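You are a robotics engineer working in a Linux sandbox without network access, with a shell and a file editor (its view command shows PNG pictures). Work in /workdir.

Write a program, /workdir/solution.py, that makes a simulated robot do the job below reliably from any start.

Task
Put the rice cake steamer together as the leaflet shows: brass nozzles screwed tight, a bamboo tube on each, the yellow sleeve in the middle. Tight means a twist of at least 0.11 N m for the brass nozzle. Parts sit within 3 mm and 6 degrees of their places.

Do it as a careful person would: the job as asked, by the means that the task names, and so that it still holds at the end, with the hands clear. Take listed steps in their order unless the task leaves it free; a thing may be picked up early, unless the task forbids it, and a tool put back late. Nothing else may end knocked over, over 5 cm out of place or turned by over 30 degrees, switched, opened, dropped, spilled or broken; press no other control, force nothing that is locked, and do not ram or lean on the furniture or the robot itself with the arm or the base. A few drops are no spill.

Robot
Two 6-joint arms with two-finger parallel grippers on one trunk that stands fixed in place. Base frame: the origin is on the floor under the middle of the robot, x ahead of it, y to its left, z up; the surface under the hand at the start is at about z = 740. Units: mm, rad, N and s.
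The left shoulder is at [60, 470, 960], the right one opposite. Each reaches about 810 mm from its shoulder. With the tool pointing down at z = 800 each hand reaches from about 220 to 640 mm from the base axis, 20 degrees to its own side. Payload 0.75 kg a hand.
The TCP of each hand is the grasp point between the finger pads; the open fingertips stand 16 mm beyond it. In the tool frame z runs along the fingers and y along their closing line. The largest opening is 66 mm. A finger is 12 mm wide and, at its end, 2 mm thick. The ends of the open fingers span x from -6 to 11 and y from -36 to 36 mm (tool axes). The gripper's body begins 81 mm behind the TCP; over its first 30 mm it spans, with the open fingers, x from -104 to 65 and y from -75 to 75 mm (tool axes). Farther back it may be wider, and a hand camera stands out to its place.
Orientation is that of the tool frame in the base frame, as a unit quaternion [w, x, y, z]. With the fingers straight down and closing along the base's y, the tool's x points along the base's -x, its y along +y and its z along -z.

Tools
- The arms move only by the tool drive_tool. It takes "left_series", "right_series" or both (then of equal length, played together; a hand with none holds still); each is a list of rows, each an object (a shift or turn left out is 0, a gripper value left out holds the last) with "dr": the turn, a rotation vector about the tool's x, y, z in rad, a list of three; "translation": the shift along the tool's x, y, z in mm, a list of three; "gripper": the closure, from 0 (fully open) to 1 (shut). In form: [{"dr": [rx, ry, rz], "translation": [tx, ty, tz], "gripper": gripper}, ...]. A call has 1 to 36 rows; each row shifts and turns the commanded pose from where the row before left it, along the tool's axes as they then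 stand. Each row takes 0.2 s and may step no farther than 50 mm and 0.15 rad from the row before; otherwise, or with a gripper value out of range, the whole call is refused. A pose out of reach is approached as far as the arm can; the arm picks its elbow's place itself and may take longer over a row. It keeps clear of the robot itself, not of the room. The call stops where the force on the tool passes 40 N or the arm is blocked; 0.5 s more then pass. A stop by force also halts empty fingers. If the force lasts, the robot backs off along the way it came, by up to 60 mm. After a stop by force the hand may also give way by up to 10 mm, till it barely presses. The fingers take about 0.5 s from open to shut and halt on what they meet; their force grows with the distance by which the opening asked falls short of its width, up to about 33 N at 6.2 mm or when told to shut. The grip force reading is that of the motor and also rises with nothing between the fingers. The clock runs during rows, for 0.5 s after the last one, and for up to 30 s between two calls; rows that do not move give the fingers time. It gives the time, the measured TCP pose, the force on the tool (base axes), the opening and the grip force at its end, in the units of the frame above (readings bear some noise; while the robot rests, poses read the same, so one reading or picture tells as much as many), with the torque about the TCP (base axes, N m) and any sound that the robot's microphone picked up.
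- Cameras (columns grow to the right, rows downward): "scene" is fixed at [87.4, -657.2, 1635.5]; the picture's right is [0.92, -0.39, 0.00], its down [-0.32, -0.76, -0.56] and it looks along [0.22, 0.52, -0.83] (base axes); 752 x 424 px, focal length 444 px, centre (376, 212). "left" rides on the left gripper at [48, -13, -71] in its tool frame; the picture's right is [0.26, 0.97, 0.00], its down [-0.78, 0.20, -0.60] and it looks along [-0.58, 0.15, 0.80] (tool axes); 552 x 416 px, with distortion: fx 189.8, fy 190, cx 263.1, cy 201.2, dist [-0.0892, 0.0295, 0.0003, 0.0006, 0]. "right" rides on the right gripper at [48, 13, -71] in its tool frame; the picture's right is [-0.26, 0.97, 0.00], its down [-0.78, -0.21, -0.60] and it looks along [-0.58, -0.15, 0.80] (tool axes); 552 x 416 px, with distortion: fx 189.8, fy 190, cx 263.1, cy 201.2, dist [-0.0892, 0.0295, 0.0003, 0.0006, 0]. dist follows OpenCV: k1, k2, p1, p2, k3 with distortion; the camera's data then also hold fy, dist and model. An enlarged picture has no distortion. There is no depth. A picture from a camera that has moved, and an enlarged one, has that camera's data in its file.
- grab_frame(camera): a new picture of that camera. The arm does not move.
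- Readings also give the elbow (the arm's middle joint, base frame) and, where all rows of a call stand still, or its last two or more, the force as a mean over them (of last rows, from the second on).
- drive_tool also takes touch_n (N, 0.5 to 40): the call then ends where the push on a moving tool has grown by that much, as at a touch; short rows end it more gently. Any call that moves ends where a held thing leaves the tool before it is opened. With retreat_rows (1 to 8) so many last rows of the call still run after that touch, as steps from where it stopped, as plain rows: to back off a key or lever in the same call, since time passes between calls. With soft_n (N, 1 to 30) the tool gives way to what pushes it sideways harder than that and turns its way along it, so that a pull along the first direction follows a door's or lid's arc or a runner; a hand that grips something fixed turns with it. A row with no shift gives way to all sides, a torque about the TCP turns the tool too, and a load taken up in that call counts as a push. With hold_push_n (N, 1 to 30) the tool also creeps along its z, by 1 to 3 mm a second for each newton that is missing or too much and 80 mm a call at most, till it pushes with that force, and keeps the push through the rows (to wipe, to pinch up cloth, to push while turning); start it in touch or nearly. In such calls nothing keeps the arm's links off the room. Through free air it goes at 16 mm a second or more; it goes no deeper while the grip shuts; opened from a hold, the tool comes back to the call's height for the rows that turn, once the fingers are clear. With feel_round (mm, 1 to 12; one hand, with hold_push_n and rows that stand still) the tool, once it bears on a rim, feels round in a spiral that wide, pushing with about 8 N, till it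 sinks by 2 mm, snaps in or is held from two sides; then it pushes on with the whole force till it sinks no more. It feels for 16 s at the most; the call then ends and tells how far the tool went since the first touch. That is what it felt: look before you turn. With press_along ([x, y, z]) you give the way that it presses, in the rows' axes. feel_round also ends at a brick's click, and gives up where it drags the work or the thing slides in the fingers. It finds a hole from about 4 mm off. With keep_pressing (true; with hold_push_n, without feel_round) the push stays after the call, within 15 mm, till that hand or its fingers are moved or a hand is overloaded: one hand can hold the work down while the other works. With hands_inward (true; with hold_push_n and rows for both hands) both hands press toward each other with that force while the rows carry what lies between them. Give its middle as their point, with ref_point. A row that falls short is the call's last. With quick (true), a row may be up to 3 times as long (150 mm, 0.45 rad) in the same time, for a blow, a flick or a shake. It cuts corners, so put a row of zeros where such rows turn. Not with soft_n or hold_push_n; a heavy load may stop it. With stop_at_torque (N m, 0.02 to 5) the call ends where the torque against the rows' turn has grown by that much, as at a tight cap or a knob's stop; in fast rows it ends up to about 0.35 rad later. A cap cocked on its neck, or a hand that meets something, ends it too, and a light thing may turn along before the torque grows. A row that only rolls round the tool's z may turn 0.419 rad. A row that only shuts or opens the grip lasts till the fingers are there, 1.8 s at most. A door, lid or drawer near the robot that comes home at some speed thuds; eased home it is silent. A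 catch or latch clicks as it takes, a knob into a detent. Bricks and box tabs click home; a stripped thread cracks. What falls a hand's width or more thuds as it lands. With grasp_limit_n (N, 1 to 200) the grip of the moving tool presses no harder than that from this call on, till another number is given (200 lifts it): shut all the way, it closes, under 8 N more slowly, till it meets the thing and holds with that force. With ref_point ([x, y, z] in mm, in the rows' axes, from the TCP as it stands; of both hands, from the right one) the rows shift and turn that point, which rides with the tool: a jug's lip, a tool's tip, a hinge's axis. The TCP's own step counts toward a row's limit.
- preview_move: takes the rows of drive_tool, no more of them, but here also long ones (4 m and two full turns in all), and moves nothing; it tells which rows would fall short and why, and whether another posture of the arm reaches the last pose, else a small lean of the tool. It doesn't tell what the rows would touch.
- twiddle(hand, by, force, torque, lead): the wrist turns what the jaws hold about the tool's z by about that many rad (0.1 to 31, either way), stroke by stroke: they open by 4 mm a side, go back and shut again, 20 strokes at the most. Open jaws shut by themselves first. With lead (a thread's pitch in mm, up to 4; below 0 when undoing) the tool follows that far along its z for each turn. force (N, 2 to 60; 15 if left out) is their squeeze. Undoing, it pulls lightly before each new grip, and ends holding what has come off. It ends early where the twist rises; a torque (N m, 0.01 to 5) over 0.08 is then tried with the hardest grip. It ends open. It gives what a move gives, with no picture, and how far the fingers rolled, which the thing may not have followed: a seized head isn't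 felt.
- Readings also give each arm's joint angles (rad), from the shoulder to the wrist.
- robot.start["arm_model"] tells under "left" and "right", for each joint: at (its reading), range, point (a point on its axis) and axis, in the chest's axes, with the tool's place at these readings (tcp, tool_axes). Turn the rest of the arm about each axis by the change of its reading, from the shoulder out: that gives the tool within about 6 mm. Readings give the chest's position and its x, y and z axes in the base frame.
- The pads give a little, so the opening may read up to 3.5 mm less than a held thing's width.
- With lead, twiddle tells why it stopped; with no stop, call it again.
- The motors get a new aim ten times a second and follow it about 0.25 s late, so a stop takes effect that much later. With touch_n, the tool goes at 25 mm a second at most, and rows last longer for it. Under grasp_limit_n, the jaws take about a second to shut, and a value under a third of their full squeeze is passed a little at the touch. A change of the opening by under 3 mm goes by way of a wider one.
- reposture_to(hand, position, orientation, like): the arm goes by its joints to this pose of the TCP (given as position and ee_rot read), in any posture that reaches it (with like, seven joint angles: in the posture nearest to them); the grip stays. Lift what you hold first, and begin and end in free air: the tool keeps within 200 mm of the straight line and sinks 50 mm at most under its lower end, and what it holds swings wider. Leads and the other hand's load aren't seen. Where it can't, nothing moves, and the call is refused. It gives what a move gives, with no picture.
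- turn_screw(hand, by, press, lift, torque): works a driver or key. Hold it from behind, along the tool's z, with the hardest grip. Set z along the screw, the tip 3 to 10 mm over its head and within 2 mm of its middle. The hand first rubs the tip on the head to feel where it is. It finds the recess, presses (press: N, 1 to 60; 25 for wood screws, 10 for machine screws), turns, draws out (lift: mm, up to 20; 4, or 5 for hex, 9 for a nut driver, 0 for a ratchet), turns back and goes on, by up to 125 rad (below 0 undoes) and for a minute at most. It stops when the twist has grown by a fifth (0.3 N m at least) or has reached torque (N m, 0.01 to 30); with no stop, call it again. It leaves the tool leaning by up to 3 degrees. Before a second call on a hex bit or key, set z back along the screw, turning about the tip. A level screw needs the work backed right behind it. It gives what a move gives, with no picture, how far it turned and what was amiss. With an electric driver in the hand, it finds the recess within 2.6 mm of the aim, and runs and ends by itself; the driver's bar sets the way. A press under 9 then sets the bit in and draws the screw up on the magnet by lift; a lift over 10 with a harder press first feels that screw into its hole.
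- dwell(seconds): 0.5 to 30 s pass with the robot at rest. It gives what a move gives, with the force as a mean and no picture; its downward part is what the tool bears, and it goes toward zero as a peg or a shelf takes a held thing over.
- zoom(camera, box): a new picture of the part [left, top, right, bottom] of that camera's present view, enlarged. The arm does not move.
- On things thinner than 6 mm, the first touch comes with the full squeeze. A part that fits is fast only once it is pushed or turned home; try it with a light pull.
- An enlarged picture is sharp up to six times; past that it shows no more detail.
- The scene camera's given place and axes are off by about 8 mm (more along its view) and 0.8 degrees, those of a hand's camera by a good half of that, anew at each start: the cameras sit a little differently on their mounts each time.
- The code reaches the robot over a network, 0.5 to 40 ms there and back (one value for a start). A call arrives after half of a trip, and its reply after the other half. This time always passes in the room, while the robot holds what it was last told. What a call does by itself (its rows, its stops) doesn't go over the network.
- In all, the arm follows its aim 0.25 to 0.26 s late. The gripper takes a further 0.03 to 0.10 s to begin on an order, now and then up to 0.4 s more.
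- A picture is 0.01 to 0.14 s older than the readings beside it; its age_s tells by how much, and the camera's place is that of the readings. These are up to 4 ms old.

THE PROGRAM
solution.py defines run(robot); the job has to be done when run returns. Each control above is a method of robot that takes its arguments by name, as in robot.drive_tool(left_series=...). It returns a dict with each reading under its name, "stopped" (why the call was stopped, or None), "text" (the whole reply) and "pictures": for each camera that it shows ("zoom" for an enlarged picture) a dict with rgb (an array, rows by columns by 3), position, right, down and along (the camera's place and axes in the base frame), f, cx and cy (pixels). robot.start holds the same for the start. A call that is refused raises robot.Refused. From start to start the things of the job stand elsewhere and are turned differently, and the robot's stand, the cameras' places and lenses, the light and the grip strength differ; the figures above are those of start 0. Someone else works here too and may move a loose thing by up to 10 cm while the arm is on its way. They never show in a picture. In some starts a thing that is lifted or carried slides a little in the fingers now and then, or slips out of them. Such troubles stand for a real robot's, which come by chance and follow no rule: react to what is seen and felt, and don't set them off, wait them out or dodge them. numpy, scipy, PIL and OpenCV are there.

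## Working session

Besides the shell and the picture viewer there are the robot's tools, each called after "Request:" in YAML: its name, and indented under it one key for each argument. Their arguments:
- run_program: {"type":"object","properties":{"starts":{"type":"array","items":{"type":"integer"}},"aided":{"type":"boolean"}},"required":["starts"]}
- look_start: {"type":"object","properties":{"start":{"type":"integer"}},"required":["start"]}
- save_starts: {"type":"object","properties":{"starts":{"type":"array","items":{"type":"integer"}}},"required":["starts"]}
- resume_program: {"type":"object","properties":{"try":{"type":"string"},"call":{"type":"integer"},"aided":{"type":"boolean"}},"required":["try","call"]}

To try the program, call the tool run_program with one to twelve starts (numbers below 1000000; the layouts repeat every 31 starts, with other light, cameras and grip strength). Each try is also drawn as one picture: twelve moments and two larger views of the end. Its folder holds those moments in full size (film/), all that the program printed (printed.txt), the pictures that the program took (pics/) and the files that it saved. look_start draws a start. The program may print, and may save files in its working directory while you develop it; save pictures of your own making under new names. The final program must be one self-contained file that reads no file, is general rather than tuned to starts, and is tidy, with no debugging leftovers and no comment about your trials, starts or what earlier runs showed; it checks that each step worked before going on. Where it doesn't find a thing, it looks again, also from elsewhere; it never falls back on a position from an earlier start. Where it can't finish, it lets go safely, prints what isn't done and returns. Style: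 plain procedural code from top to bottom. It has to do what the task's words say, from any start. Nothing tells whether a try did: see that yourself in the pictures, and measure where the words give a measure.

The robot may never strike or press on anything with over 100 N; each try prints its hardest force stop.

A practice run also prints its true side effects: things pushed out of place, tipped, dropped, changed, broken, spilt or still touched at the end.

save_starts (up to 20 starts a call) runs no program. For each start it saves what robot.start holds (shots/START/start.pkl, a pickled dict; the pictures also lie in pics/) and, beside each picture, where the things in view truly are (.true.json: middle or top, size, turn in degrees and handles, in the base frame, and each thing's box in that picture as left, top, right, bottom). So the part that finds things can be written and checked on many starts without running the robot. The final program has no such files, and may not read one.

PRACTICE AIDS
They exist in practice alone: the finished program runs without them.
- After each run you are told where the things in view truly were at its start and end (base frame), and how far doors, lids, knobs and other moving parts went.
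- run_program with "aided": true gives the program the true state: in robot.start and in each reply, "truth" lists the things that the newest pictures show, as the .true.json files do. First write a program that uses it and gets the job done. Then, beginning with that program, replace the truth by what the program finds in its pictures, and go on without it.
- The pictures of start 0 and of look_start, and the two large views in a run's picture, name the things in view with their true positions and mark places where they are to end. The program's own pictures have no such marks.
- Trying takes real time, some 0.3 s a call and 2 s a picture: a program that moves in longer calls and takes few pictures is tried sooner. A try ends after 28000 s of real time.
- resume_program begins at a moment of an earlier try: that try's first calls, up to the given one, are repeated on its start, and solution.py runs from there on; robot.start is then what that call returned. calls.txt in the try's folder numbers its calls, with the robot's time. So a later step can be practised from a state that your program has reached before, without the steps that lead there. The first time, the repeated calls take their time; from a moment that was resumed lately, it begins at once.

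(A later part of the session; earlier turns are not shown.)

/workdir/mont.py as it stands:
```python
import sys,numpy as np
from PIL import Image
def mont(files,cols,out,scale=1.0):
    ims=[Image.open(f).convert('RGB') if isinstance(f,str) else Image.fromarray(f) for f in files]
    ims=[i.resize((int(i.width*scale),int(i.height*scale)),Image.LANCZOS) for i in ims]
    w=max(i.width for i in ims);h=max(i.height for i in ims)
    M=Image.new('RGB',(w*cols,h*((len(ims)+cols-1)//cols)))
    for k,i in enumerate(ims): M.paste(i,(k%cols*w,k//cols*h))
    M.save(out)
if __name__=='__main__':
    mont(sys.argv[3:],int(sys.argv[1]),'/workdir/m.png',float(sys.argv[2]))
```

Request:
run_program:
  starts: [7,8,2,4,6,0,5,9]
  aided: true

```text
start 7: the program ran to its end; ended at 926 s after 719 calls; force stops 0; side effects: none; picture: runs/027_start7/film.png
truly, at the start (base frame, mm): steamer boiler middle [594.0, 137.0, 772.0], turned -91.0 degrees; steamer lid middle [517.0, 443.0, 764.0], turned -84.0 degrees; bamboo tube middle [313.0, -108.0, 795.0], turned -149.0 degrees; red rattan sleeve middle [418.0, -12.0, 767.0], turned -121.0 degrees; bamboo tube middle [377.0, -123.0, 805.0], turned -10.0 degrees; yellow rattan sleeve middle [352.0, 161.0, 767.0], turned 69.0 degrees; bamboo tube middle [510.0, -323.0, 795.0], turned -148.0 degrees; green rattan sleeve middle [422.0, -202.0, 777.0], turned -116.0 degrees; brass nozzle middle [342.0, 541.0, 767.0], turned 129.0 degrees; brass nozzle middle [329.0, 247.0, 757.0], turned -171.0 degrees; brass nozzle middle [393.0, 456.0, 767.0], turned 131.0 degrees; tube board middle [444.0, -141.0, 756.0], turned -89.0 degrees
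truly, at the end (base frame, mm): steamer boiler middle [440.0, 159.0, 772.0], turned -88.0 degrees; steamer lid middle [440.0, 159.0, 811.0], turned -89.0 degrees; bamboo tube middle [437.0, 229.0, 875.0], turned -105.0 degrees; red rattan sleeve middle [436.0, 229.0, 848.0], turned -111.0 degrees; bamboo tube middle [439.0, 160.0, 875.0], turned 39.0 degrees; yellow rattan sleeve middle [439.0, 160.0, 848.0], turned 59.0 degrees; bamboo tube middle [442.0, 89.0, 875.0], turned -18.0 degrees; green rattan sleeve middle [442.0, 89.0, 848.0], turned -5.0 degrees; brass nozzle middle [438.0, 229.0, 826.0], turned 81.0 degrees; brass nozzle middle [441.0, 89.0, 826.0], turned -166.0 degrees; brass nozzle middle [440.0, 159.0, 826.0], turned 92.0 degrees; nozzle board middle [477.0, 439.0, 756.0], turned -84.0 degrees; red tea towel middle [502.0, -646.0, 762.0]
The steamer is put together.
time 926 cpu 127 MB 246

start 8: the program ran to its end; ended at 1055 s after 766 calls; force stops 0; side effects: none; picture: runs/027_start8/film.png
truly, at the start (base frame, mm): steamer boiler middle [504.0, -15.0, 772.0], turned -85.0 degrees; steamer lid middle [494.0, 313.0, 764.0], turned -81.0 degrees; bamboo tube middle [396.0, 28.0, 795.0], turned 25.0 degrees; red rattan sleeve middle [552.0, -231.0, 767.0], turned 141.0 degrees; bamboo tube middle [304.0, -342.0, 805.0], turned 53.0 degrees; yellow rattan sleeve middle [384.0, -383.0, 777.0], turned 135.0 degrees; bamboo tube middle [339.0, -505.0, 754.0], turned -180.0 degrees; green rattan sleeve middle [347.0, -143.0, 767.0], turned 45.0 degrees; brass nozzle middle [348.0, 259.0, 767.0], turned 105.0 degrees; brass nozzle middle [374.0, 166.0, 767.0], turned 42.0 degrees; brass nozzle middle [312.0,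 318.0, 763.0], turned 179.0 degrees; tube board middle [397.0, -324.0, 756.0], turned -89.0 degrees; nozzle board middle [455.0, 307.0, 756.0], turned -81.0 degrees
truly, at the end (base frame, mm): steamer boiler middle [384.0, -17.0, 772.0], turned -61.0 degrees; steamer lid middle [383.0, -16.0, 811.0], turned -62.0 degrees; bamboo tube middle [350.0, 45.0, 875.0], turned 45.0 degrees; red rattan sleeve middle [350.0, 46.0, 848.0], turned -179.0 degrees; bamboo tube middle [382.0, -17.0, 875.0], turned 43.0 degrees; yellow rattan sleeve middle [382.0, -18.0, 848.0], turned -135.0 degrees; bamboo tube middle [416.0, -78.0, 875.0], turned -16.0 degrees; green rattan sleeve middle [415.0, -78.0, 848.0], turned 116.0 degrees; brass nozzle middle [383.0, -16.0, 826.0], turned 84.0 degrees; brass nozzle middle [416.0, -78.0, 826.0], turned 131.0 degrees; brass nozzle middle [350.0, 45.0, 826.0], turned -116.0 degrees; tube board middle [397.0, -324.0, 756.0], turned -89.0 degrees; nozzle board middle [455.0, 307.0, 756.0], turned -81.0 degrees
The steamer is put together.
time 1055 cpu 118 MB 246

start 2: the program ran to its end; ended at 1092 s after 809 calls; force stops 0; side effects: none; picture: runs/027_start2/film.png
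truly, at the start (base frame, mm): steamer boiler middle [451.0, 20.0, 772.0], turned -32.0 degrees; steamer lid middle [485.0, 368.0, 764.0], turned -87.0 degrees; bamboo tube middle [307.0, -293.0, 805.0], turned -106.0 degrees; red rattan sleeve middle [316.0, -223.0, 777.0], turned -105.0 degrees; bamboo tube middle [476.0, -253.0, 805.0], turned -54.0 degrees; yellow rattan sleeve middle [373.0, -407.0, 767.0], turned 173.0 degrees; bamboo tube middle [359.0, -148.0, 805.0], turned -47.0 degrees; green rattan sleeve middle [555.0, -220.0, 767.0], turned 2.0 degrees; brass nozzle middle [273.0, 273.0, 757.0], turned -99.0 degrees; brass nozzle middle [332.0, 418.0, 767.0], turned -165.0 degrees; brass nozzle middle [586.0, 182.0, 757.0], turned -76.0 degrees; tube board middle [403.0, -242.0, 756.0], turned -90.0 degrees; nozzle board middle [445.0, 366.0, 756.0], turned -87.0 degrees
truly, at the end (base frame, mm): steamer boiler middle [383.0, 19.0, 772.0], turned -90.0 degrees; steamer lid middle [382.0, 19.0, 811.0], turned -91.0 degrees; bamboo tube middle [381.0, -51.0, 875.0], turned -55.0 degrees; red rattan sleeve middle [382.0, 88.0, 848.0], turned -35.0 degrees; bamboo tube middle [382.0, 19.0, 875.0], turned 4.0 degrees; yellow rattan sleeve middle [381.0, 18.0, 848.0], turned -107.0 degrees; bamboo tube middle [383.0, 89.0, 875.0], turned 23.0 degrees; green rattan sleeve middle [381.0, -52.0, 848.0], turned 32.0 degrees; brass nozzle middle [382.0, 19.0, 826.0], turned -107.0 degrees; brass nozzle middle [383.0, 89.0, 826.0], turned 140.0 degrees; brass nozzle middle [382.0, -51.0, 826.0], turned -82.0 degrees; nozzle board middle [445.0, 366.0, 756.0], turned -87.0 degrees; tube board middle [403.0, -242.0, 756.0], turned -90.0 degrees
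While putting the nozzles on: the brass nozzle isn't seen where it should be.
The steamer is put together.
time 1092 cpu 116 MB 266

start 4: the program ran to its end; ended at 1057 s after 788 calls; force stops 0; side effects: none; picture: runs/027_start4/film.png
truly, at the start (base frame, mm): steamer boiler middle [567.0, 34.0, 772.0], turned -179.0 degrees; steamer lid middle [547.0, 293.0, 764.0], turned -84.0 degrees; bamboo tube middle [676.0, -218.0, 795.0], turned 32.0 degrees; red rattan sleeve middle [442.0, -94.0, 767.0], turned 139.0 degrees; bamboo tube middle [480.0, -314.0, 805.0], turned -79.0 degrees; yellow rattan sleeve middle [379.0, -270.0, 767.0], turned 83.0 degrees; bamboo tube middle [463.0, -166.0, 795.0], turned 15.0 degrees; green rattan sleeve middle [493.0, -439.0, 767.0], turned 95.0 degrees; brass nozzle middle [398.0, 306.0, 767.0], turned -178.0 degrees; brass nozzle middle [401.0, 425.0, 764.0], turned 128.0 degrees; brass nozzle middle [378.0, 137.0, 762.0], turned -132.0 degrees; tube board middle [510.0, -305.0, 756.0], turned -90.0 degrees
truly, at the end (base frame, mm): steamer boiler middle [420.0, -25.0, 772.0], turned 100.0 degrees; steamer lid middle [420.0, -25.0, 811.0], turned -81.0 degrees; bamboo tube middle [419.0, -24.0, 875.0], turned 64.0 degrees; red rattan sleeve middle [408.0, 43.0, 848.0], turned 149.0 degrees; bamboo tube middle [431.0, -94.0, 875.0], turned -87.0 degrees; yellow rattan sleeve middle [419.0, -25.0, 848.0], turned 132.0 degrees; bamboo tube middle [408.0, 44.0, 875.0], turned 39.0 degrees; green rattan sleeve middle [430.0, -95.0, 848.0], turned 115.0 degrees; brass nozzle middle [431.0, -94.0, 826.0], turned 55.0 degrees; brass nozzle middle [420.0, -25.0, 826.0], turned -2.0 degrees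; brass nozzle middle [408.0, 44.0, 826.0], turned -110.0 degrees; nozzle board middle [507.0, 288.0, 756.0], turned -84.0 degrees; tube board middle [510.0, -305.0, 756.0], turned -90.0 degrees
The steamer is put together.
time 1057 cpu 115 MB 246

start 6: the program ran to its end; ended at 1578 s after 1120 calls; force stops 0; side effects: none; picture: runs/027_start6/film.png
truly, at the start (base frame, mm): steamer boiler middle [436.0, 77.0, 772.0], turned -85.0 degrees; steamer lid middle [383.0, 534.0, 761.0], turned 175.0 degrees; bamboo tube middle [535.0, -234.0, 795.0], turned -93.0 degrees; red rattan sleeve middle [492.0, -121.0, 777.0], turned -45.0 degrees; bamboo tube middle [273.0, -15.0, 795.0], turned 36.0 degrees; yellow rattan sleeve middle [576.0, -90.0, 767.0], turned 174.0 degrees; bamboo tube middle [452.0, -335.0, 795.0], turned -138.0 degrees; green rattan sleeve middle [395.0, -359.0, 767.0], turned -158.0 degrees; brass nozzle middle [301.0, 286.0, 767.0], turned -105.0 degrees; brass nozzle middle [275.0, 409.0, 757.0], turned -169.0 degrees; brass nozzle middle [288.0, 106.0, 757.0], turned 85.0 degrees; tube board middle [410.0, -205.0, 756.0], turned -90.0 degrees
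truly, at the end (base frame, mm): steamer boiler middle [414.0, 41.0, 772.0], turned -100.0 degrees; steamer lid middle [414.0, 41.0, 811.0], turned 80.0 degrees; bamboo tube middle [413.0, 41.0, 875.0], turned -91.0 degrees; red rattan sleeve middle [426.0, 111.0, 848.0], turned -109.0 degrees; bamboo tube middle [426.0, 110.0, 875.0], turned 47.0 degrees; yellow rattan sleeve middle [412.0, 41.0, 848.0], turned 165.0 degrees; bamboo tube middle [402.0, -29.0, 875.0], turned -149.0 degrees; green rattan sleeve middle [402.0, -28.0, 848.0], turned -88.0 degrees; brass nozzle middle [427.0, 110.0, 826.0], turned 48.0 degrees; brass nozzle middle [414.0, 41.0, 826.0], turned -119.0 degrees; brass nozzle middle [402.0, -28.0, 826.0], turned 26.0 degrees; nozzle board middle [420.0, 385.0, 756.0], turned -93.0 degrees; red tea towel middle [452.0, -696.0, 762.0]; tube board middle [410.0, -205.0, 756.0], turned -90.0 degrees
While putting the nozzles on: the left arm was stopped.
While putting the nozzles on: the brass nozzle isn't seen where it should be.
While putting the sleeves on: the green sleeve isn't seen where it should be.
The steamer is put together.
time 1578 cpu 165 MB 257

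start 0: the program ran to its end; ended at 1098 s after 811 calls; force stops 0; side effects: none; picture: runs/027_start0/film.png
truly, at the start (base frame, mm): steamer boiler middle [482.0, -120.0, 772.0], turned -92.0 degrees; steamer lid middle [468.0, 167.0, 764.0], turned -91.0 degrees; bamboo tube middle [584.0, -67.0, 795.0], turned -109.0 degrees; red rattan sleeve middle [263.0, -498.0, 767.0], turned 151.0 degrees; bamboo tube middle [255.0, -321.0, 795.0], turned 163.0 degrees; yellow rattan sleeve middle [347.0, -390.0, 777.0], turned 43.0 degrees; bamboo tube middle [352.0, -229.0, 795.0], turned 83.0 degrees; green rattan sleeve middle [360.0, -456.0, 777.0], turned -171.0 degrees; brass nozzle middle [332.0, 350.0, 757.0], turned 132.0 degrees; brass nozzle middle [313.0, 54.0, 767.0], turned -86.0 degrees; brass nozzle middle [323.0, 243.0, 767.0], turned -180.0 degrees; nozzle board middle [428.0, 168.0, 756.0], turned -91.0 degrees; tube board middle [391.0, -428.0, 756.0], turned -86.0 degrees
truly, at the end (base frame, mm): steamer boiler middle [415.0, -87.0, 772.0], turned -91.0 degrees; steamer lid middle [415.0, -88.0, 811.0], turned -91.0 degrees; bamboo tube middle [413.0, -158.0, 875.0], turned -9.0 degrees; red rattan sleeve middle [415.0, -18.0, 848.0], turned -120.0 degrees; bamboo tube middle [414.0, -88.0, 875.0], turned -116.0 degrees; yellow rattan sleeve middle [414.0, -89.0, 848.0], turned 93.0 degrees; bamboo tube middle [416.0, -18.0, 875.0], turned 133.0 degrees; green rattan sleeve middle [413.0, -159.0, 848.0], turned -142.0 degrees; brass nozzle middle [416.0, -18.0, 826.0], turned 40.0 degrees; brass nozzle middle [413.0, -158.0, 826.0], turned -116.0 degrees; brass nozzle middle [415.0, -88.0, 826.0], turned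 58.0 degrees; tube board middle [391.0, -428.0, 756.0], turned -86.0 degrees
While drawing the boiler within reach: the boiler isn't seen where it should be.
The steamer is put together.
time 1098 cpu 142 MB 256

start 5: the program ran to its end; ended at 1161 s after 865 calls; force stops 0; side effects: none; picture: runs/027_start5/film.png
truly, at the start (base frame, mm): steamer boiler middle [568.0, 14.0, 772.0], turned -88.0 degrees; steamer lid middle [516.0, 410.0, 764.0], turned -90.0 degrees; bamboo tube middle [450.0, 28.0, 795.0], turned 175.0 degrees; red rattan sleeve middle [435.0, -445.0, 759.0], turned 173.0 degrees; bamboo tube middle [325.0, -100.0, 795.0], turned -109.0 degrees; yellow rattan sleeve middle [337.0, -293.0, 767.0], turned 0.0 degrees; bamboo tube middle [371.0, -172.0, 805.0], turned -170.0 degrees; green rattan sleeve middle [453.0, -298.0, 777.0], turned 76.0 degrees; brass nozzle middle [313.0, 243.0, 762.0], turned 77.0 degrees; brass nozzle middle [347.0, 509.0, 757.0], turned -134.0 degrees; brass nozzle middle [392.0, 50.0, 757.0], turned 42.0 degrees; tube board middle [466.0, -273.0, 756.0], turned -89.0 degrees; nozzle board middle [471.0, 349.0, 756.0], turned -97.0 degrees
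truly, at the end (base frame, mm): steamer boiler middle [397.0, 31.0, 772.0], turned -80.0 degrees; steamer lid middle [397.0, 31.0, 811.0], turned -80.0 degrees; bamboo tube middle [397.0, 32.0, 875.0], turned 145.0 degrees; red rattan sleeve middle [386.0, 101.0, 848.0], turned 25.0 degrees; bamboo tube middle [386.0, 100.0, 875.0], turned -95.0 degrees; yellow rattan sleeve middle [396.0, 32.0, 848.0], turned 50.0 degrees; bamboo tube middle [409.0, -38.0, 875.0], turned 169.0 degrees; green rattan sleeve middle [409.0, -38.0, 848.0], turned 75.0 degrees; brass nozzle middle [385.0, 100.0, 826.0], turned 85.0 degrees; brass nozzle middle [397.0, 31.0, 826.0], turned 148.0 degrees; brass nozzle middle [408.0, -38.0, 826.0], turned 116.0 degrees; nozzle board middle [471.0, 349.0, 756.0], turned -97.0 degrees; tube board middle [466.0, -273.0, 756.0], turned -89.0 degrees
While putting the nozzles on: the brass nozzle isn't seen where it should be.
The steamer is put together.
time 1161 cpu 145 MB 258

start 9: the program ran to its end; ended at 1227 s after 921 calls; force stops 0; side effects: none; picture: runs/027_start9/film.png
truly, at the start (base frame, mm): steamer boiler middle [571.0, 13.0, 772.0], turned -98.0 degrees; steamer lid middle [525.0, 339.0, 764.0], turned -91.0 degrees; bamboo tube middle [401.0, -326.0, 805.0], turned -19.0 degrees; red rattan sleeve middle [601.0, -278.0, 767.0], turned -54.0 degrees; bamboo tube middle [413.0, -158.0, 805.0], turned -169.0 degrees; yellow rattan sleeve middle [333.0, -102.0, 759.0], turned -151.0 degrees; bamboo tube middle [461.0, -242.0, 805.0], turned -4.0 degrees; green rattan sleeve middle [424.0, -99.0, 767.0], turned 77.0 degrees; brass nozzle middle [323.0, 376.0, 757.0], turned 81.0 degrees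; brass nozzle middle [416.0, 157.0, 757.0], turned -31.0 degrees; brass nozzle middle [337.0, 228.0, 757.0], turned -5.0 degrees; tube board middle [460.0, -255.0, 756.0], turned -90.0 degrees; nozzle board middle [485.0, 339.0, 756.0], turned -91.0 degrees
truly, at the end (base frame, mm): steamer boiler middle [406.0, 20.0, 772.0], turned -70.0 degrees; steamer lid middle [406.0, 20.0, 811.0], turned -71.0 degrees; bamboo tube middle [429.0, -46.0, 875.0], turned -34.0 degrees; red rattan sleeve middle [384.0, 88.0, 848.0], turned -34.0 degrees; bamboo tube middle [384.0, 87.0, 875.0], turned -89.0 degrees; yellow rattan sleeve middle [406.0, 21.0, 848.0], turned 95.0 degrees; bamboo tube middle [406.0, 20.0, 875.0], turned -14.0 degrees; green rattan sleeve middle [430.0, -46.0, 848.0], turned 157.0 degrees; brass nozzle middle [383.0, 86.0, 826.0], turned 59.0 degrees; brass nozzle middle [406.0, 20.0, 826.0], turned -41.0 degrees; brass nozzle middle [429.0, -46.0, 826.0], turned -107.0 degrees; nozzle board middle [485.0, 339.0, 756.0], turned -91.0 degrees; tube board middle [460.0, -255.0, 756.0], turned -90.0 degrees
While putting the nozzles on: the brass nozzle isn't seen where it should be.
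The steamer is put together.
time 1227 cpu 139 MB 257
```

```bash
cd /workdir; cat tr.sh; for s in 2 6 0 5 9; do echo "== $s"; grep -n -B7 -A1 PRINT runs/027_start$s/trace.txt | grep -v 'put together' | cut -c1-190 | head -n -7; done
```

```text
# tr.sh run_start from to : compact trace
awk -v a=$2 -v b=$3 '$1>=a && $1<=b' runs/$1/trace.txt | grep -vE "stroke|gripped True| (free|disc|undo|do) |^[0-9]+ [0-9]+s     " | sed -E 's/^([0-9]+) [0-9]+s +/\1 /; s/(brass|bamboo) //g; s/ +/ /g; s/\[ /[/g; s/ \]/]/g; s/z\[-?0\. -?0\.\] //g; s/(yaw-?[0-9]+)\.[0-9]/\1/g; s/, /,/g; s/ cpu [0-9]+//; s/putting the //' | cut -c1-170
== 2
25-112 188s   lowered 0.0 in 15 at entry 1.7 end 1.8 [-0.7, 2.8, 15.6]
26-114 191s STEP checking the steamer cpu 72 lid 1.9
27-118 200s   meas lid [384.   19.1 797.8] z[ 0.3 -0.3] yaw91.0 d [-0.7 -0.   3. ] 0.63 TRUE [384, 19, 811] -89 T0
28-118 200s   seated True 1.5 0.4 [385.3  18.3 740. ] z[0. 0.] yaw90.9 TRUE [383, 19, 772] -90 T0
29-118 200s STEP putting the nozzles on cpu 73 lid 0.0
30-118 200s  grasp left brass nozzle lean 20 cost 1.1 [587.5 181.5 740. ] z[0. 0.] yaw-30.0 to [385.2 -50.9 813.5] z[0. 0.] yaw-60.0
31-122 206s   meas brass nozzle [587.5 181.5 740. ] z[0. 0.] yaw0.0 d [0. 0. 0.] 0.01 TRUE [518, 120, 757] -81 T0
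32:122 206s PRINT While putting the nozzles on: the brass nozzle isn't seen where it should be.
33-125 213s STEP looking over the table cpu 75 lid 0.0
--
160-808 1088s   in place red sleeve True 0.66 TRUE [382, 88, 848] -35 T0
== 6
61-292 418s   stroke tighten right 3.07 True idle 0.01/0.02 [14 19 28] [-0.1  0.2  0. ] 39.3 25.0
62-297 423s   meas brass nozzle [382.  -37.7 808. ] z[ 0.2 -0.5] yaw88.5 d [ 0.2 -0.1 -0. ] 0.89 TRUE [383, -37, 826] 34 T0
63-297 423s STEP putting the nozzles on cpu 83 lid 0.0
64-297 423s  grasp left brass nozzle lean 0 cost 0.3 [301.6 284.8 750. ] z[0. 0.] yaw-170.0 to [383.8  32.3 813.5] z[0. 0.] yaw170.0
65-306 446s   meas brass nozzle [300.8 282.8 749.4] z[-0. -0.] yaw135.0 d [-0.8 -1.9 -0.6] 0.87 TRUE [301, 286, 767] -105 T0
66-309 450s   gripped True 16.7 24.5
67-311 452s EVENT stopped in row 9 (left hand): the held thing left the tool; the commanded pose is now the measured one None
68:311 455s PRINT While putting the nozzles on: the left arm was stopped.
69-314 464s STEP looking over the table cpu 84 lid 0.0
--
84-379 575s   seated False 2.6 1.4 [385.6  33.  740. ] z[0. 0.] yaw87.9 TRUE [385, 34, 772] -91 T0
85-379 575s   in place brass nozzle True 0.75 TRUE [383, -37, 826] 34 T0
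86-382 583s   meas lid [384.7  31.7 796.5] z[ 0.1 -0.3] yaw88.2 d [-0.4  0.9  0.9] 0.66 TRUE [385, 33, 811] 88 T0
87-382 583s   seated True 1.2 0.3 [384.4  30.6 740. ] z[0. 0.] yaw88.2 TRUE [385, 34, 772] -91 T0
88-382 583s STEP putting the nozzles on cpu 109 lid 0.0
89-382 583s  grasp left brass nozzle lean 30 cost 3.6 [285.3 402.8 817.1] z[56.9 -6.6] yaw-6.6 to [384.7  31.7 813.5] z[0. 0.] yaw-100.0
90-387 592s   meas brass nozzle [285.3 402.8 817.1] z[56.9 -6.6] yaw-9.1 d [0. 0. 0.] 0.21 TRUE [275, 409, 757] -169 T0
91:387 592s PRINT While putting the nozzles on: the brass nozzle isn't seen where it should be.
92-389 596s STEP looking over the table cpu 110 lid 0.0
--
186-856 1195s   meas bamboo tube [399.4 -26.6 857.2] z[ 0.2 -0.3] yaw130.0 d [-1.   1.1 -0.7] 0.73 TRUE [400, -27, 911] -148 T0
187-856 1195s   meas brass nozzle [400.6 -27.7 808.4] z[-0.   0.5] yaw78.9 d [ 0.8 -0.4 -0.6] 0.77 TRUE [402, -28, 826] 26 T0
188-870 1208s   lowered 1.1 in 14 at entry 0.8 end 0.5 [-7.7, -6.7, 8.7]
189-874 1213s   in place bamboo tube True 0.77 TRUE [401, -28, 875] -149 T0
190-874 1213s STEP putting the sleeves on cpu 136 lid 0.0
191-874 1213s  grasp right green sleeve lean 40 cost 0.8 [ 394.3 -360.5  740. ] z[0. 0.] yaw140.0 to [400.6 -27.7 821. ] z[0. 0.] yaw130.0
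192-880 1223s   meas green sleeve [ 394.3 -360.5  740. ] z[0. 0.] yaw-0.0 d [0. 0. 0.] 0.19 TRUE [400, -413, 767] -158 T0
193:880 1223s PRINT While putting the sleeves on: the green sleeve isn't seen where it should be.
194-883 1230s STEP looking over the table cpu 138 lid 0.0
--
254-1119 1574s   in place red sleeve True 0.64 TRUE [426, 111, 848] -109 T0
== 0
28-74 145s   meas boiler [ 521.7 -144.7  761.9] z[-0. -0.] yaw89.5 d [ 3.6 -5.8 10.7] 0.62 TRUE [412, -92, 772] -90 T0
29-74 145s   gripped False 25.8 0.1
30-74 145s STEP drawing the boiler within reach cpu 95 
31-74 145s  grasp right boiler lean 0 cost 0.0 [ 521.7 -144.7  761.9] z[-0. -0.] yaw89.5 to 
32-77 154s   meas boiler [ 522.7 -144.7  764.2] z[-0. -0.] yaw89.8 d [1.  0.  2.3] 0.61 TRUE [412, -92, 772] -90 T0
33-83 161s   gripped True 0.0 25.7
34-91 180s   meas boiler [384.  -75.6 740. ] z[0. 0.] yaw169.7 d [0. 0. 0.] 0.12 TRUE [412, -92, 772] -90 T0
35:91 180s PRINT While drawing the boiler within reach: the boiler isn't seen where it should be.
36-93 185s STEP looking over the table cpu 97 
--
170-810 1094s   in place red sleeve True 0.56 TRUE [415, -18, 848] -120 T0
== 5
39-161 258s   lowered 2.2 in 10 at entry 0.3 end 0.6 [2.4, -3.0, 10.9]
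40-163 261s STEP checking the steamer cpu 101 lid 2.3
41-167 268s   meas lid [398.4  28.8 798. ] z[0.7 0. ] yaw101.0 d [-0.3  0.5  0.6] 0.61 TRUE [399, 28, 811] -79 T0
42-167 268s   seated True 1.6 0.7 [399.1  28.2 740. ] z[0. 0.] yaw101.0 TRUE [399, 29, 772] -79 T0
43-167 268s STEP putting the nozzles on cpu 102 lid 0.0
44-167 268s  grasp left brass nozzle lean 20 cost 1.5 [375.8 331.2 750. ] z[0. 0.] yaw110.0 to [411.8 -39.9 813.5] z[0. 0.] yaw-20.0
45-172 277s   meas brass nozzle [375.8 331.2 750. ] z[0. 0.] yaw0.0 d [0. 0. 0.] 0.04 TRUE [465, 300, 767] 75 T0
46:172 277s PRINT While putting the nozzles on: the brass nozzle isn't seen where it should be.
47-175 284s STEP looking over the table cpu 103 lid 0.0
--
174-864 1156s   in place red sleeve True 0.67 TRUE [386, 101, 848] 25 T180
== 9
86-465 648s   stroke run_down left 3.05 True idle 0.03/0.02 [ 5  2  2  3  2  2  7  4 17] [ 0.7 -0.4 -1.4] 16.7 32.8
87-470 653s   meas brass nozzle [407.8  20.6 806.6] z[-0.2 -0.2] yaw109.5 d [ 0.6 -0.7 -0.5] 0.87 TRUE [407, 20, 826] -30 T0
88-486 668s   stroke tighten left 3.09 True idle 0.08/0.03 [18 20 18 19 19 38] [ 0.4  0.1 -0.2] 38.9 32.6
89-491 673s   meas brass nozzle [407.1  20.7 806.5] z[-0.4 -0. ] yaw109.5 d [-0.8  0.2 -0.1] 0.88 TRUE [406, 20, 826] -41 T0
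90-491 673s STEP putting the nozzles on cpu 115 lid 0.0
91-491 673s  grasp left brass nozzle lean 0 cost 0.3 [323.8 375.8 740. ] z[0. 0.] yaw20.0 to [383.6  86.7 813.5] z[0. 0.] yaw-10.0
92-497 683s   meas brass nozzle [323.8 375.8 740. ] z[0. 0.] yaw-0.0 d [0. 0. 0.] 0.05 TRUE [329, 317, 757] 79 T0
93:497 683s PRINT While putting the nozzles on: the brass nozzle isn't seen where it should be.
94-500 687s STEP looking over the table cpu 115 lid 0.0
--
183-920 1222s   in place red sleeve True 0.55 TRUE [384, 88, 848] -34 T0
```

```bash
cd /workdir && echo 0; head -30 runs/027_start0/trace.txt | cut -c1-190; echo; echo 6; sed -n 69,104p runs/027_start6/trace.txt | cut -c1-190; ls runs/027_start0/d00*; python mont.py 3 0.9 $(ls runs/027_start0/d00*boiler*.jpg | head -6)
```

```text
0
0 0s STEP looking over the table cpu 1 
61 78s SURVEY 0 [[-0.2, -0.1, -0.0, 0.4, -1.3, 1.3], [0.6, 0.1, -0.0, -1.9, 1.1, 3.6]]
61 78s     boiler None [ 484.5 -119.9  740. ] z[0. 0.] yaw87.6
61 78s     lid None [469.2 167.5 750. ] z[0. 0.] yaw89.0
61 78s     red sleeve None [ 263.7 -497.2  740. ] z[0. 0.] yaw-0.0
61 78s     green sleeve None [ 361.3 -456.5  750. ] z[0. 0.] yaw0.0
61 78s     yellow sleeve None [ 348.5 -390.3  750. ] z[0. 0.] yaw0.0
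61 78s     bamboo tube None [ 353.  -228.9  740. ] z[0. 0.] yaw0.0
61 78s     bamboo tube None [585.4 -66.7 740. ] z[0. 0.] yaw-0.0
61 78s     bamboo tube None [ 255.8 -321.   740. ] z[0. 0.] yaw-0.0
61 78s     brass nozzle None [323.9 242.4 750. ] z[0. 0.] yaw0.0
61 78s     brass nozzle None [332.4 350.  740. ] z[0. 0.] yaw0.0
61 78s     brass nozzle None [313.8  54.3 750. ] z[0. 0.] yaw-0.0
61 78s STEP drawing the boiler within reach cpu 68 
61 78s  grasp right boiler lean 0 cost 0.0 [ 484.5 -119.9  740. ] z[0. 0.] yaw87.6 to 
65 114s   meas boiler [ 497.5 -133.6  751.2] z[-0. -0.] yaw90.1 d [ 13.  -13.6  11.2] 0.44 TRUE [412, -92, 772] -90 T0
65 114s   gripped False 25.8 0.0
65 114s STEP drawing the boiler within reach cpu 74 
65 114s  grasp right boiler lean 0 cost 0.0 [ 497.5 -133.6  751.2] z[-0. -0.] yaw90.1 to 
68 122s   meas boiler [ 505.3 -147.5  756.7] z[-0. -0.] yaw89.6 d [  7.8 -14.    5.5] 0.62 TRUE [412, -92, 772] -90 T0
68 122s   gripped False 25.8 0.0
68 122s STEP drawing the boiler within reach cpu 81 
68 122s  grasp right boiler lean 0 cost 0.0 [ 505.3 -147.5  756.7] z[-0. -0.] yaw89.6 to 
71 131s   meas boiler [ 518.1 -138.9  751.3] z[-0. -0.] yaw89.7 d [12.8  8.6 -5.4] 0.68 TRUE [412, -92, 772] -90 T0
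71 131s   gripped False 25.8 0.0
71 131s STEP drawing the boiler within reach cpu 88 
71 131s  grasp right boiler lean 0 cost 0.0 [ 518.1 -138.9  751.3] z[-0. -0.] yaw89.7 to 
74 145s   meas boiler [ 521.7 -144.7  761.9] z[-0. -0.] yaw89.5 d [ 3.6 -5.8 10.7] 0.62 TRUE [412, -92, 772] -90 T0
74 145s   gripped False 25.8 0.1
74 145s STEP drawing the boiler within reach cpu 95 

6
314 464s STEP looking over the table cpu 84 lid 0.0
376 548s SURVEY 1 [[-1.3, -0.3, 0.1, 4.0, -0.5, 0.8], [0.1, 0.1, -0.0, -0.3, -2.1, -2.8]]
376 548s     boiler None [385.6  33.  740. ] z[0. 0.] yaw87.9
376 548s     lid None [385.6  33.  793.7] z[-0.6 -0.1] yaw87.9
376 548s     red sleeve None [ 492.5 -122.   750. ] z[0. 0.] yaw0.0
376 548s     green sleeve None [ 394.2 -360.5  740. ] z[0. 0.] yaw-0.0
376 548s     yellow sleeve None [576.  -91.9 740. ] z[0. 0.] yaw0.0
376 548s     bamboo tube None [ 452.8 -336.   740. ] z[0. 0.] yaw-0.0
376 548s     bamboo tube None [273.4 -15.6 740. ] z[0. 0.] yaw-0.0
376 548s     bamboo tube None [ 534.8 -236.3  740. ] z[0. 0.] yaw0.0
376 548s     brass nozzle None [285.3 402.8 817.1] z[56.9 -6.6] yaw-9.1
376 548s     brass nozzle None [274.7 407.9 740. ] z[0. 0.] yaw0.0
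376 548s     brass nozzle 0 [383.  -37.  805.5] z[-0.6 -0.1] yaw87.9
376 548s STEP checking the steamer cpu 107 lid 3.9
379 575s   meas lid [385.1  30.9 795.6] z[-1.3  0.4] yaw88.1 d [-0.5 -2.2  1.9] 0.74 TRUE [385, 33, 811] 88 T0
379 575s   seated False 2.6 1.4 [385.6  33.  740. ] z[0. 0.] yaw87.9 TRUE [385, 34, 772] -91 T0
379 575s   in place brass nozzle True 0.75 TRUE [383, -37, 826] 34 T0
382 583s   meas lid [384.7  31.7 796.5] z[ 0.1 -0.3] yaw88.2 d [-0.4  0.9  0.9] 0.66 TRUE [385, 33, 811] 88 T0
382 583s   seated True 1.2 0.3 [384.4  30.6 740. ] z[0. 0.] yaw88.2 TRUE [385, 34, 772] -91 T0
382 583s STEP putting the nozzles on cpu 109 lid 0.0
382 583s  grasp left brass nozzle lean 30 cost 3.6 [285.3 402.8 817.1] z[56.9 -6.6] yaw-6.6 to [384.7  31.7 813.5] z[0. 0.] yaw-100.0
387 592s   meas brass nozzle [285.3 402.8 817.1] z[56.9 -6.6] yaw-9.1 d [0. 0. 0.] 0.21 TRUE [275, 409, 757] -169 T0
387 592s PRINT While putting the nozzles on: the brass nozzle isn't seen where it should be.
389 596s STEP looking over the table cpu 110 lid 0.0
450 678s SURVEY 2 [[-1.3, -0.3, 0.1, 4.0, -0.5, 0.8], [0.1, 0.1, -0.0, -0.3, -2.1, -2.8]]
450 678s     boiler None [385.8  31.7 740. ] z[0. 0.] yaw88.0
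450 678s     lid None [385.8  31.7 794.2] z[-1.1  0.2] yaw88.0
450 678s     red sleeve None [ 492.7 -122.1  750. ] z[0. 0.] yaw0.0
450 678s     green sleeve None [ 394.3 -360.5  740. ] z[0. 0.] yaw-0.0
450 678s     yellow sleeve None [576.1 -91.8 740. ] z[0. 0.] yaw0.0
450 678s     bamboo tube None [ 451.6 -336.4  740. ] z[0. 0.] yaw-0.0
450 678s     bamboo tube None [273.4 -16.  740. ] z[0. 0.] yaw-0.0
450 678s     bamboo tube None [ 534.7 -235.9  740. ] z[0. 0.] yaw0.0
450 678s     brass nozzle None [312.3 213.  763. ] z[ -7.8 -51.4] yaw84.2
450 678s     brass nozzle None [274.8 408.2 740. ] z[0. 0.] yaw0.0
450 678s     brass nozzle 0 [383.1 -38.2 806.4] z[-1.1  0.2] yaw88.0
runs/027_start0/d0065_boiler.jpg
runs/027_start0/d0068_boiler.jpg
runs/027_start0/d0071_boiler.jpg
runs/027_start0/d0074_boiler.jpg
runs/027_start0/d0077_boiler.jpg
runs/027_start0/d0091_boiler.jpg
```

View /workdir/m.png

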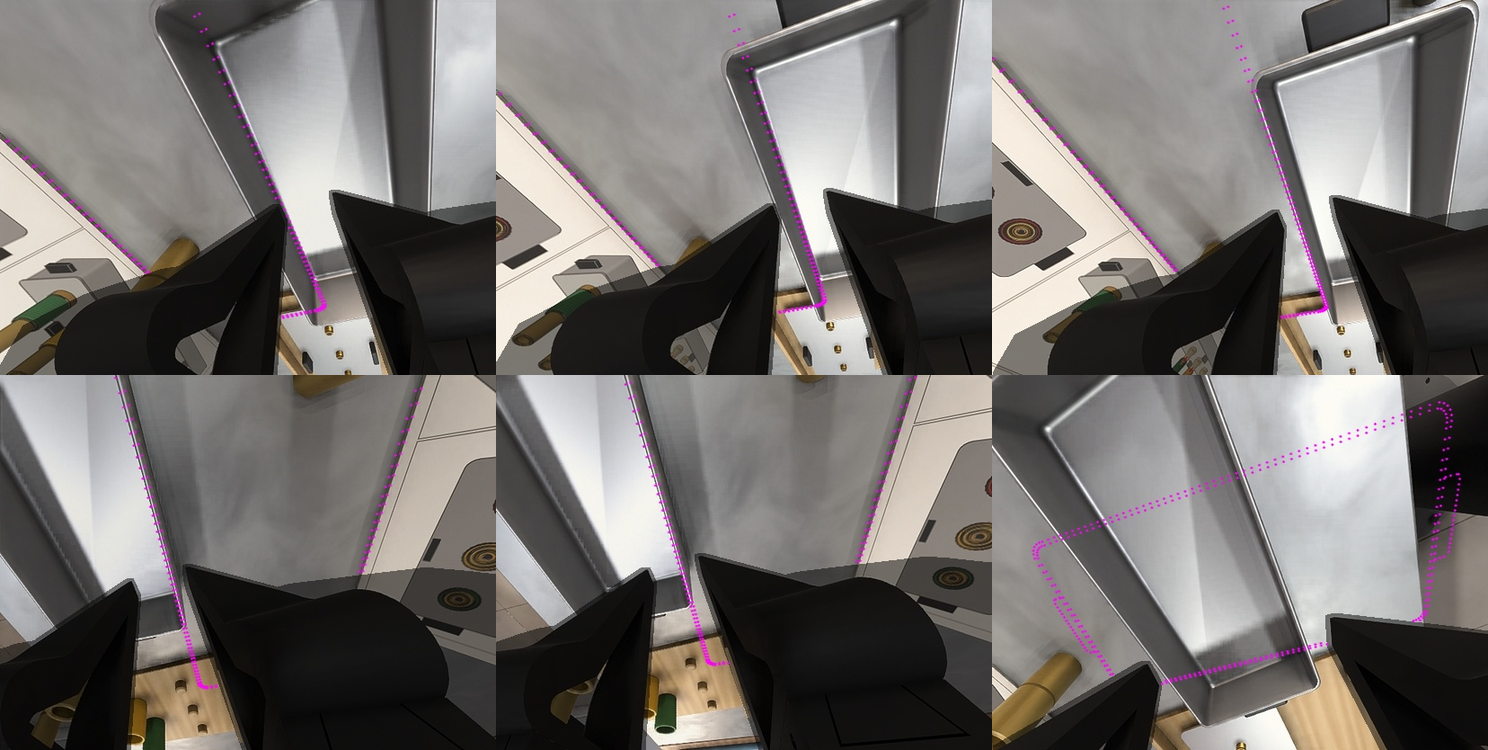

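```bash
cd /workdir && grep -h -A3 "grasp.*boiler" runs/02[567]_start*/trace.txt | grep -E "gripped|meas" | cut -c1-130 | sed -E 's/^[0-9]+ [0-9]+s +//; s/z\[.*\] yaw[-0-9.]+//' | paste - - | cut -c1-170 | head -40; echo; grep -h -B1 "gripped False" runs/02[567]_start*/trace.txt | grep meas | cut -c1-150
```

```text
meas boiler [ 482.2 -122.6  738.8]  d [-0.2  0.7 -1.2] 0.79 TRUE [482, -120, 772] -92 T0	gripped True 2.8 32.3
meas boiler [384.5 -84.3 740.1]  d [1.4 0.8 0.1] 0.70 TRUE [385, -82, 772] -9 T0	meas boiler [476.9  27.1 741.2]  d [ 1.9 -0.4  1.2] 0.72 TRUE [476, 26, 772] -8 T0
gripped True 2.9 33.1	meas boiler [368.2  28.5 740.7]  d [0.6 1.  0.7] 0.72 TRUE [366, 28, 772] 69 T0
meas boiler [ 508.6 -105.7  739.1]  d [ 1.2  1.1 -0.9] 0.66 TRUE [506, -101, 772] 24 T0	gripped True 2.8 19.6
meas boiler [372.9 -44.4 741. ]  d [-3. -0.  1.] 0.74 TRUE [372, -40, 772] 81 T0	meas boiler [ 506.8 -131.2  739.5]  d [ 0.1  0.5 -0.5] 0.71 TRUE [513, -132, 772] -11 T0
gripped True 2.9 32.9	meas boiler [392.3 -29.5 739.8]  d [ 0.2 -0.3 -0.2] 0.60 TRUE [397, -31, 772] -101 T0
meas boiler [534.8 127.9 739.8]  d [-0.7 -1.3 -0.2] 0.80 TRUE [540, 125, 772] -90 T0	gripped True 2.9 29.3
meas boiler [399.5  82.3 739.2]  d [ 0.3  0.5 -0.8] 0.65 TRUE [404, 80, 772] -131 T0	meas boiler [510.3 -14.3 739.5]  d [ 1.1 -0.3 -0.5] 0.67 TRUE [505, -13, 772] -4 T0
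gripped True 2.8 32.7	meas boiler [384.  -28.1 736.9]  d [-0.1 -0.6 -3.1] 0.79 TRUE [377, -27, 772] -90 T0
meas boiler [565.3  11.3 742.7]  d [-0.5 -0.9  2.7] 0.68 TRUE [568, 14, 772] -88 T0	gripped True 2.6 33.0
meas boiler [390.3  28.6 743.1]  d [0.4 0.3 3.1] 0.67 TRUE [394, 30, 772] -78 T0	meas boiler [512.1 -15.1 740.2]  d [2.3 5.3 0.2] 0.77 TRUE [504, -15, 772] -85 T0
gripped True 2.9 33.3	meas boiler [382.7 -23.3 739.5]  d [-1.6 -5.2 -0.5] 0.63 TRUE [376, -19, 772] -90 T0
meas boiler [573.1  14.7 740.9]  d [ 3.3 -0.6  0.9] 0.59 TRUE [571, 13, 772] -98 T0	gripped True 3.0 32.9
meas boiler [383.1  20.9 738.3]  d [ 0.4 -0.5 -1.7] 0.66 TRUE [382, 19, 772] -89 T0	meas boiler [476.2  26.5 740.9]  d [ 1.9 -0.7  0.9] 0.61 TRUE [476, 26, 772] -8 T0
gripped True 2.9 33.2	meas boiler [376.1  19.5 740.5]  d [-0.4  1.3  0.5] 0.76 TRUE [374, 20, 772] 79 T0
EVENT stopped in row 1 (right hand): the held thing left the tool; the commanded pose is now the measured one None	meas boiler [ 505.9 -106.7  741.3]  d [-0.3  0.1  1.3] 
gripped True 2.9 20.0	meas boiler [373.6 -44.7 741.2]  d [-2.6  0.9  1.2] 0.74 TRUE [373, -40, 772] 80 T0
meas boiler [492.2 -28.5 740.2]  d [1.3 1.7 0.2] 0.77 TRUE [499, -30, 772] -93 T0	gripped True 2.8 32.6
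meas boiler [392.7 -21.9 739.8]  d [ 0.1  0.2 -0.2] 0.64 TRUE [398, -23, 772] -90 T0	meas boiler [ 507.2 -130.7  739.4]  d [ 0.2  0.7 -0.6] 0.71 TRUE [513, -132, 772] -11
gripped True 2.8 32.7	meas boiler [394.2 -28.  738.6]  d [ 0.8 -0.1 -1.4] 0.61 TRUE [398, -30, 772] -100 T0
meas boiler [534.4 128.3 739.8]  d [-0.6 -1.  -0.2] 0.78 TRUE [540, 125, 772] -90 T0	gripped True 2.9 29.2
meas boiler [398.   82.7 739.2]  d [-0.3  0.1 -0.8] 0.65 TRUE [403, 80, 772] -132 T0	meas boiler [509.6 -15.  739.8]  d [-0.3 -0.4 -0.2] 0.56 TRUE [505, -13, 772] -4 T0
gripped True 2.6 33.2	meas boiler [384.2 -28.4 736.7]  d [ 0.1 -1.6 -3.3] 0.79 TRUE [376, -26, 772] -89 T0
meas boiler [439.5  25.8 738.7]  d [ 1.6  0.8 -1.3] 0.80 TRUE [439, 24, 772] -94 T0	gripped True 3.0 33.0
meas boiler [391.3  28.7 738. ]  d [ 0.3  1.3 -2. ] 0.70 TRUE [391, 27, 772] -79 T0	meas boiler [590.4 140.4 740.1]  d [-0.2 -0.7  0.1] 0.74 TRUE [594, 137, 772] -91 T0
gripped True 2.7 25.9	meas boiler [447.9 166.2 739.4]  d [ 1.   0.5 -0.6] 0.64 TRUE [451, 163, 772] -89 T0
meas boiler [512.2 -16.8 740.6]  d [2.5 2.9 0.6] 0.80 TRUE [504, -15, 772] -85 T0	gripped True 2.6 33.0
meas boiler [382.3 -21.3 740.1]  d [-0.8 -3.2  0.1] 0.62 TRUE [375, -18, 772] -89 T0	meas boiler [ 497.5 -133.6  751.2]  d [ 13.  -13.6  11.2] 0.44 TRUE [412, -92, 772] -
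gripped False 25.8 0.0	meas boiler [ 505.3 -147.5  756.7]  d [  7.8 -14.    5.5] 0.62 TRUE [412, -92, 772] -90 T0
gripped False 25.8 0.0	meas boiler [ 518.1 -138.9  751.3]  d [12.8  8.6 -5.4] 0.68 TRUE [412, -92, 772] -90 T0
gripped False 25.8 0.0	meas boiler [ 521.7 -144.7  761.9]  d [ 3.6 -5.8 10.7] 0.62 TRUE [412, -92, 772] -90 T0
gripped False 25.8 0.1	meas boiler [ 522.7 -144.7  764.2]  d [1.  0.  2.3] 0.61 TRUE [412, -92, 772] -90 T0
gripped True 0.0 25.7	meas boiler [384.  -75.6 740. ]  d [0. 0. 0.] 0.12 TRUE [412, -92, 772] -90 T0
meas boiler [451.1  18.7 738. ]  d [-0.4 -0.3 -2. ] 0.67 TRUE [451, 20, 772] -32 T0	gripped True 2.7 33.0
meas boiler [383.4  19.7 737.7]  d [-2.  -0.5 -2.3] 0.66 TRUE [383, 21, 772] -90 T0	meas boiler [569.   33.4 738.9]  d [-0.   0.6 -1.1] 0.66 TRUE [567, 34, 772] -179 T0
gripped True 2.8 30.7	meas boiler [422.1 -27.3 739.2]  d [-2.3 -0.1 -0.8] 0.59 TRUE [422, -26, 772] 100 T0
meas boiler [567.6  13.6 739.8]  d [ 0.1 -1.8 -0.2] 0.67 TRUE [568, 14, 772] -88 T0	gripped True 2.9 32.7
meas boiler [397.8  29.  738.5]  d [-1.2  2.3 -1.5] 0.67 TRUE [399, 29, 772] -79 T0	meas boiler [434.8  75.5 737.9]  d [ 0.9 -1.1 -2.1] 0.73 TRUE [436, 77, 772] -85 T0
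gripped True 2.9 24.9	meas boiler [385.7  33.4 737.3]  d [ 0.6 -0.3 -2.7] 0.63 TRUE [385, 35, 772] -91 T0
meas boiler [595.  135.6 738.3]  d [-1.3 -1.  -1.7] 0.63 TRUE [594, 137, 772] -91 T0	gripped True 2.8 25.9

209 347s   meas lid [504.3 306.5 753.2] z[-0.5 -0.4] yaw99.5 d [-1.1 -2.4  3.4] 0.77 TRUE [494, 313, 764] -81 T0
65 114s   meas boiler [ 497.5 -133.6  751.2] z[-0. -0.] yaw90.1 d [ 13.  -13.6  11.2] 0.44 TRUE [412, -92, 772] -90 T0
68 122s   meas boiler [ 505.3 -147.5  756.7] z[-0. -0.] yaw89.6 d [  7.8 -14.    5.5] 0.62 TRUE [412, -92, 772] -90 T0
71 131s   meas boiler [ 518.1 -138.9  751.3] z[-0. -0.] yaw89.7 d [12.8  8.6 -5.4] 0.68 TRUE [412, -92, 772] -90 T0
74 145s   meas boiler [ 521.7 -144.7  761.9] z[-0. -0.] yaw89.5 d [ 3.6 -5.8 10.7] 0.62 TRUE [412, -92, 772] -90 T0
```

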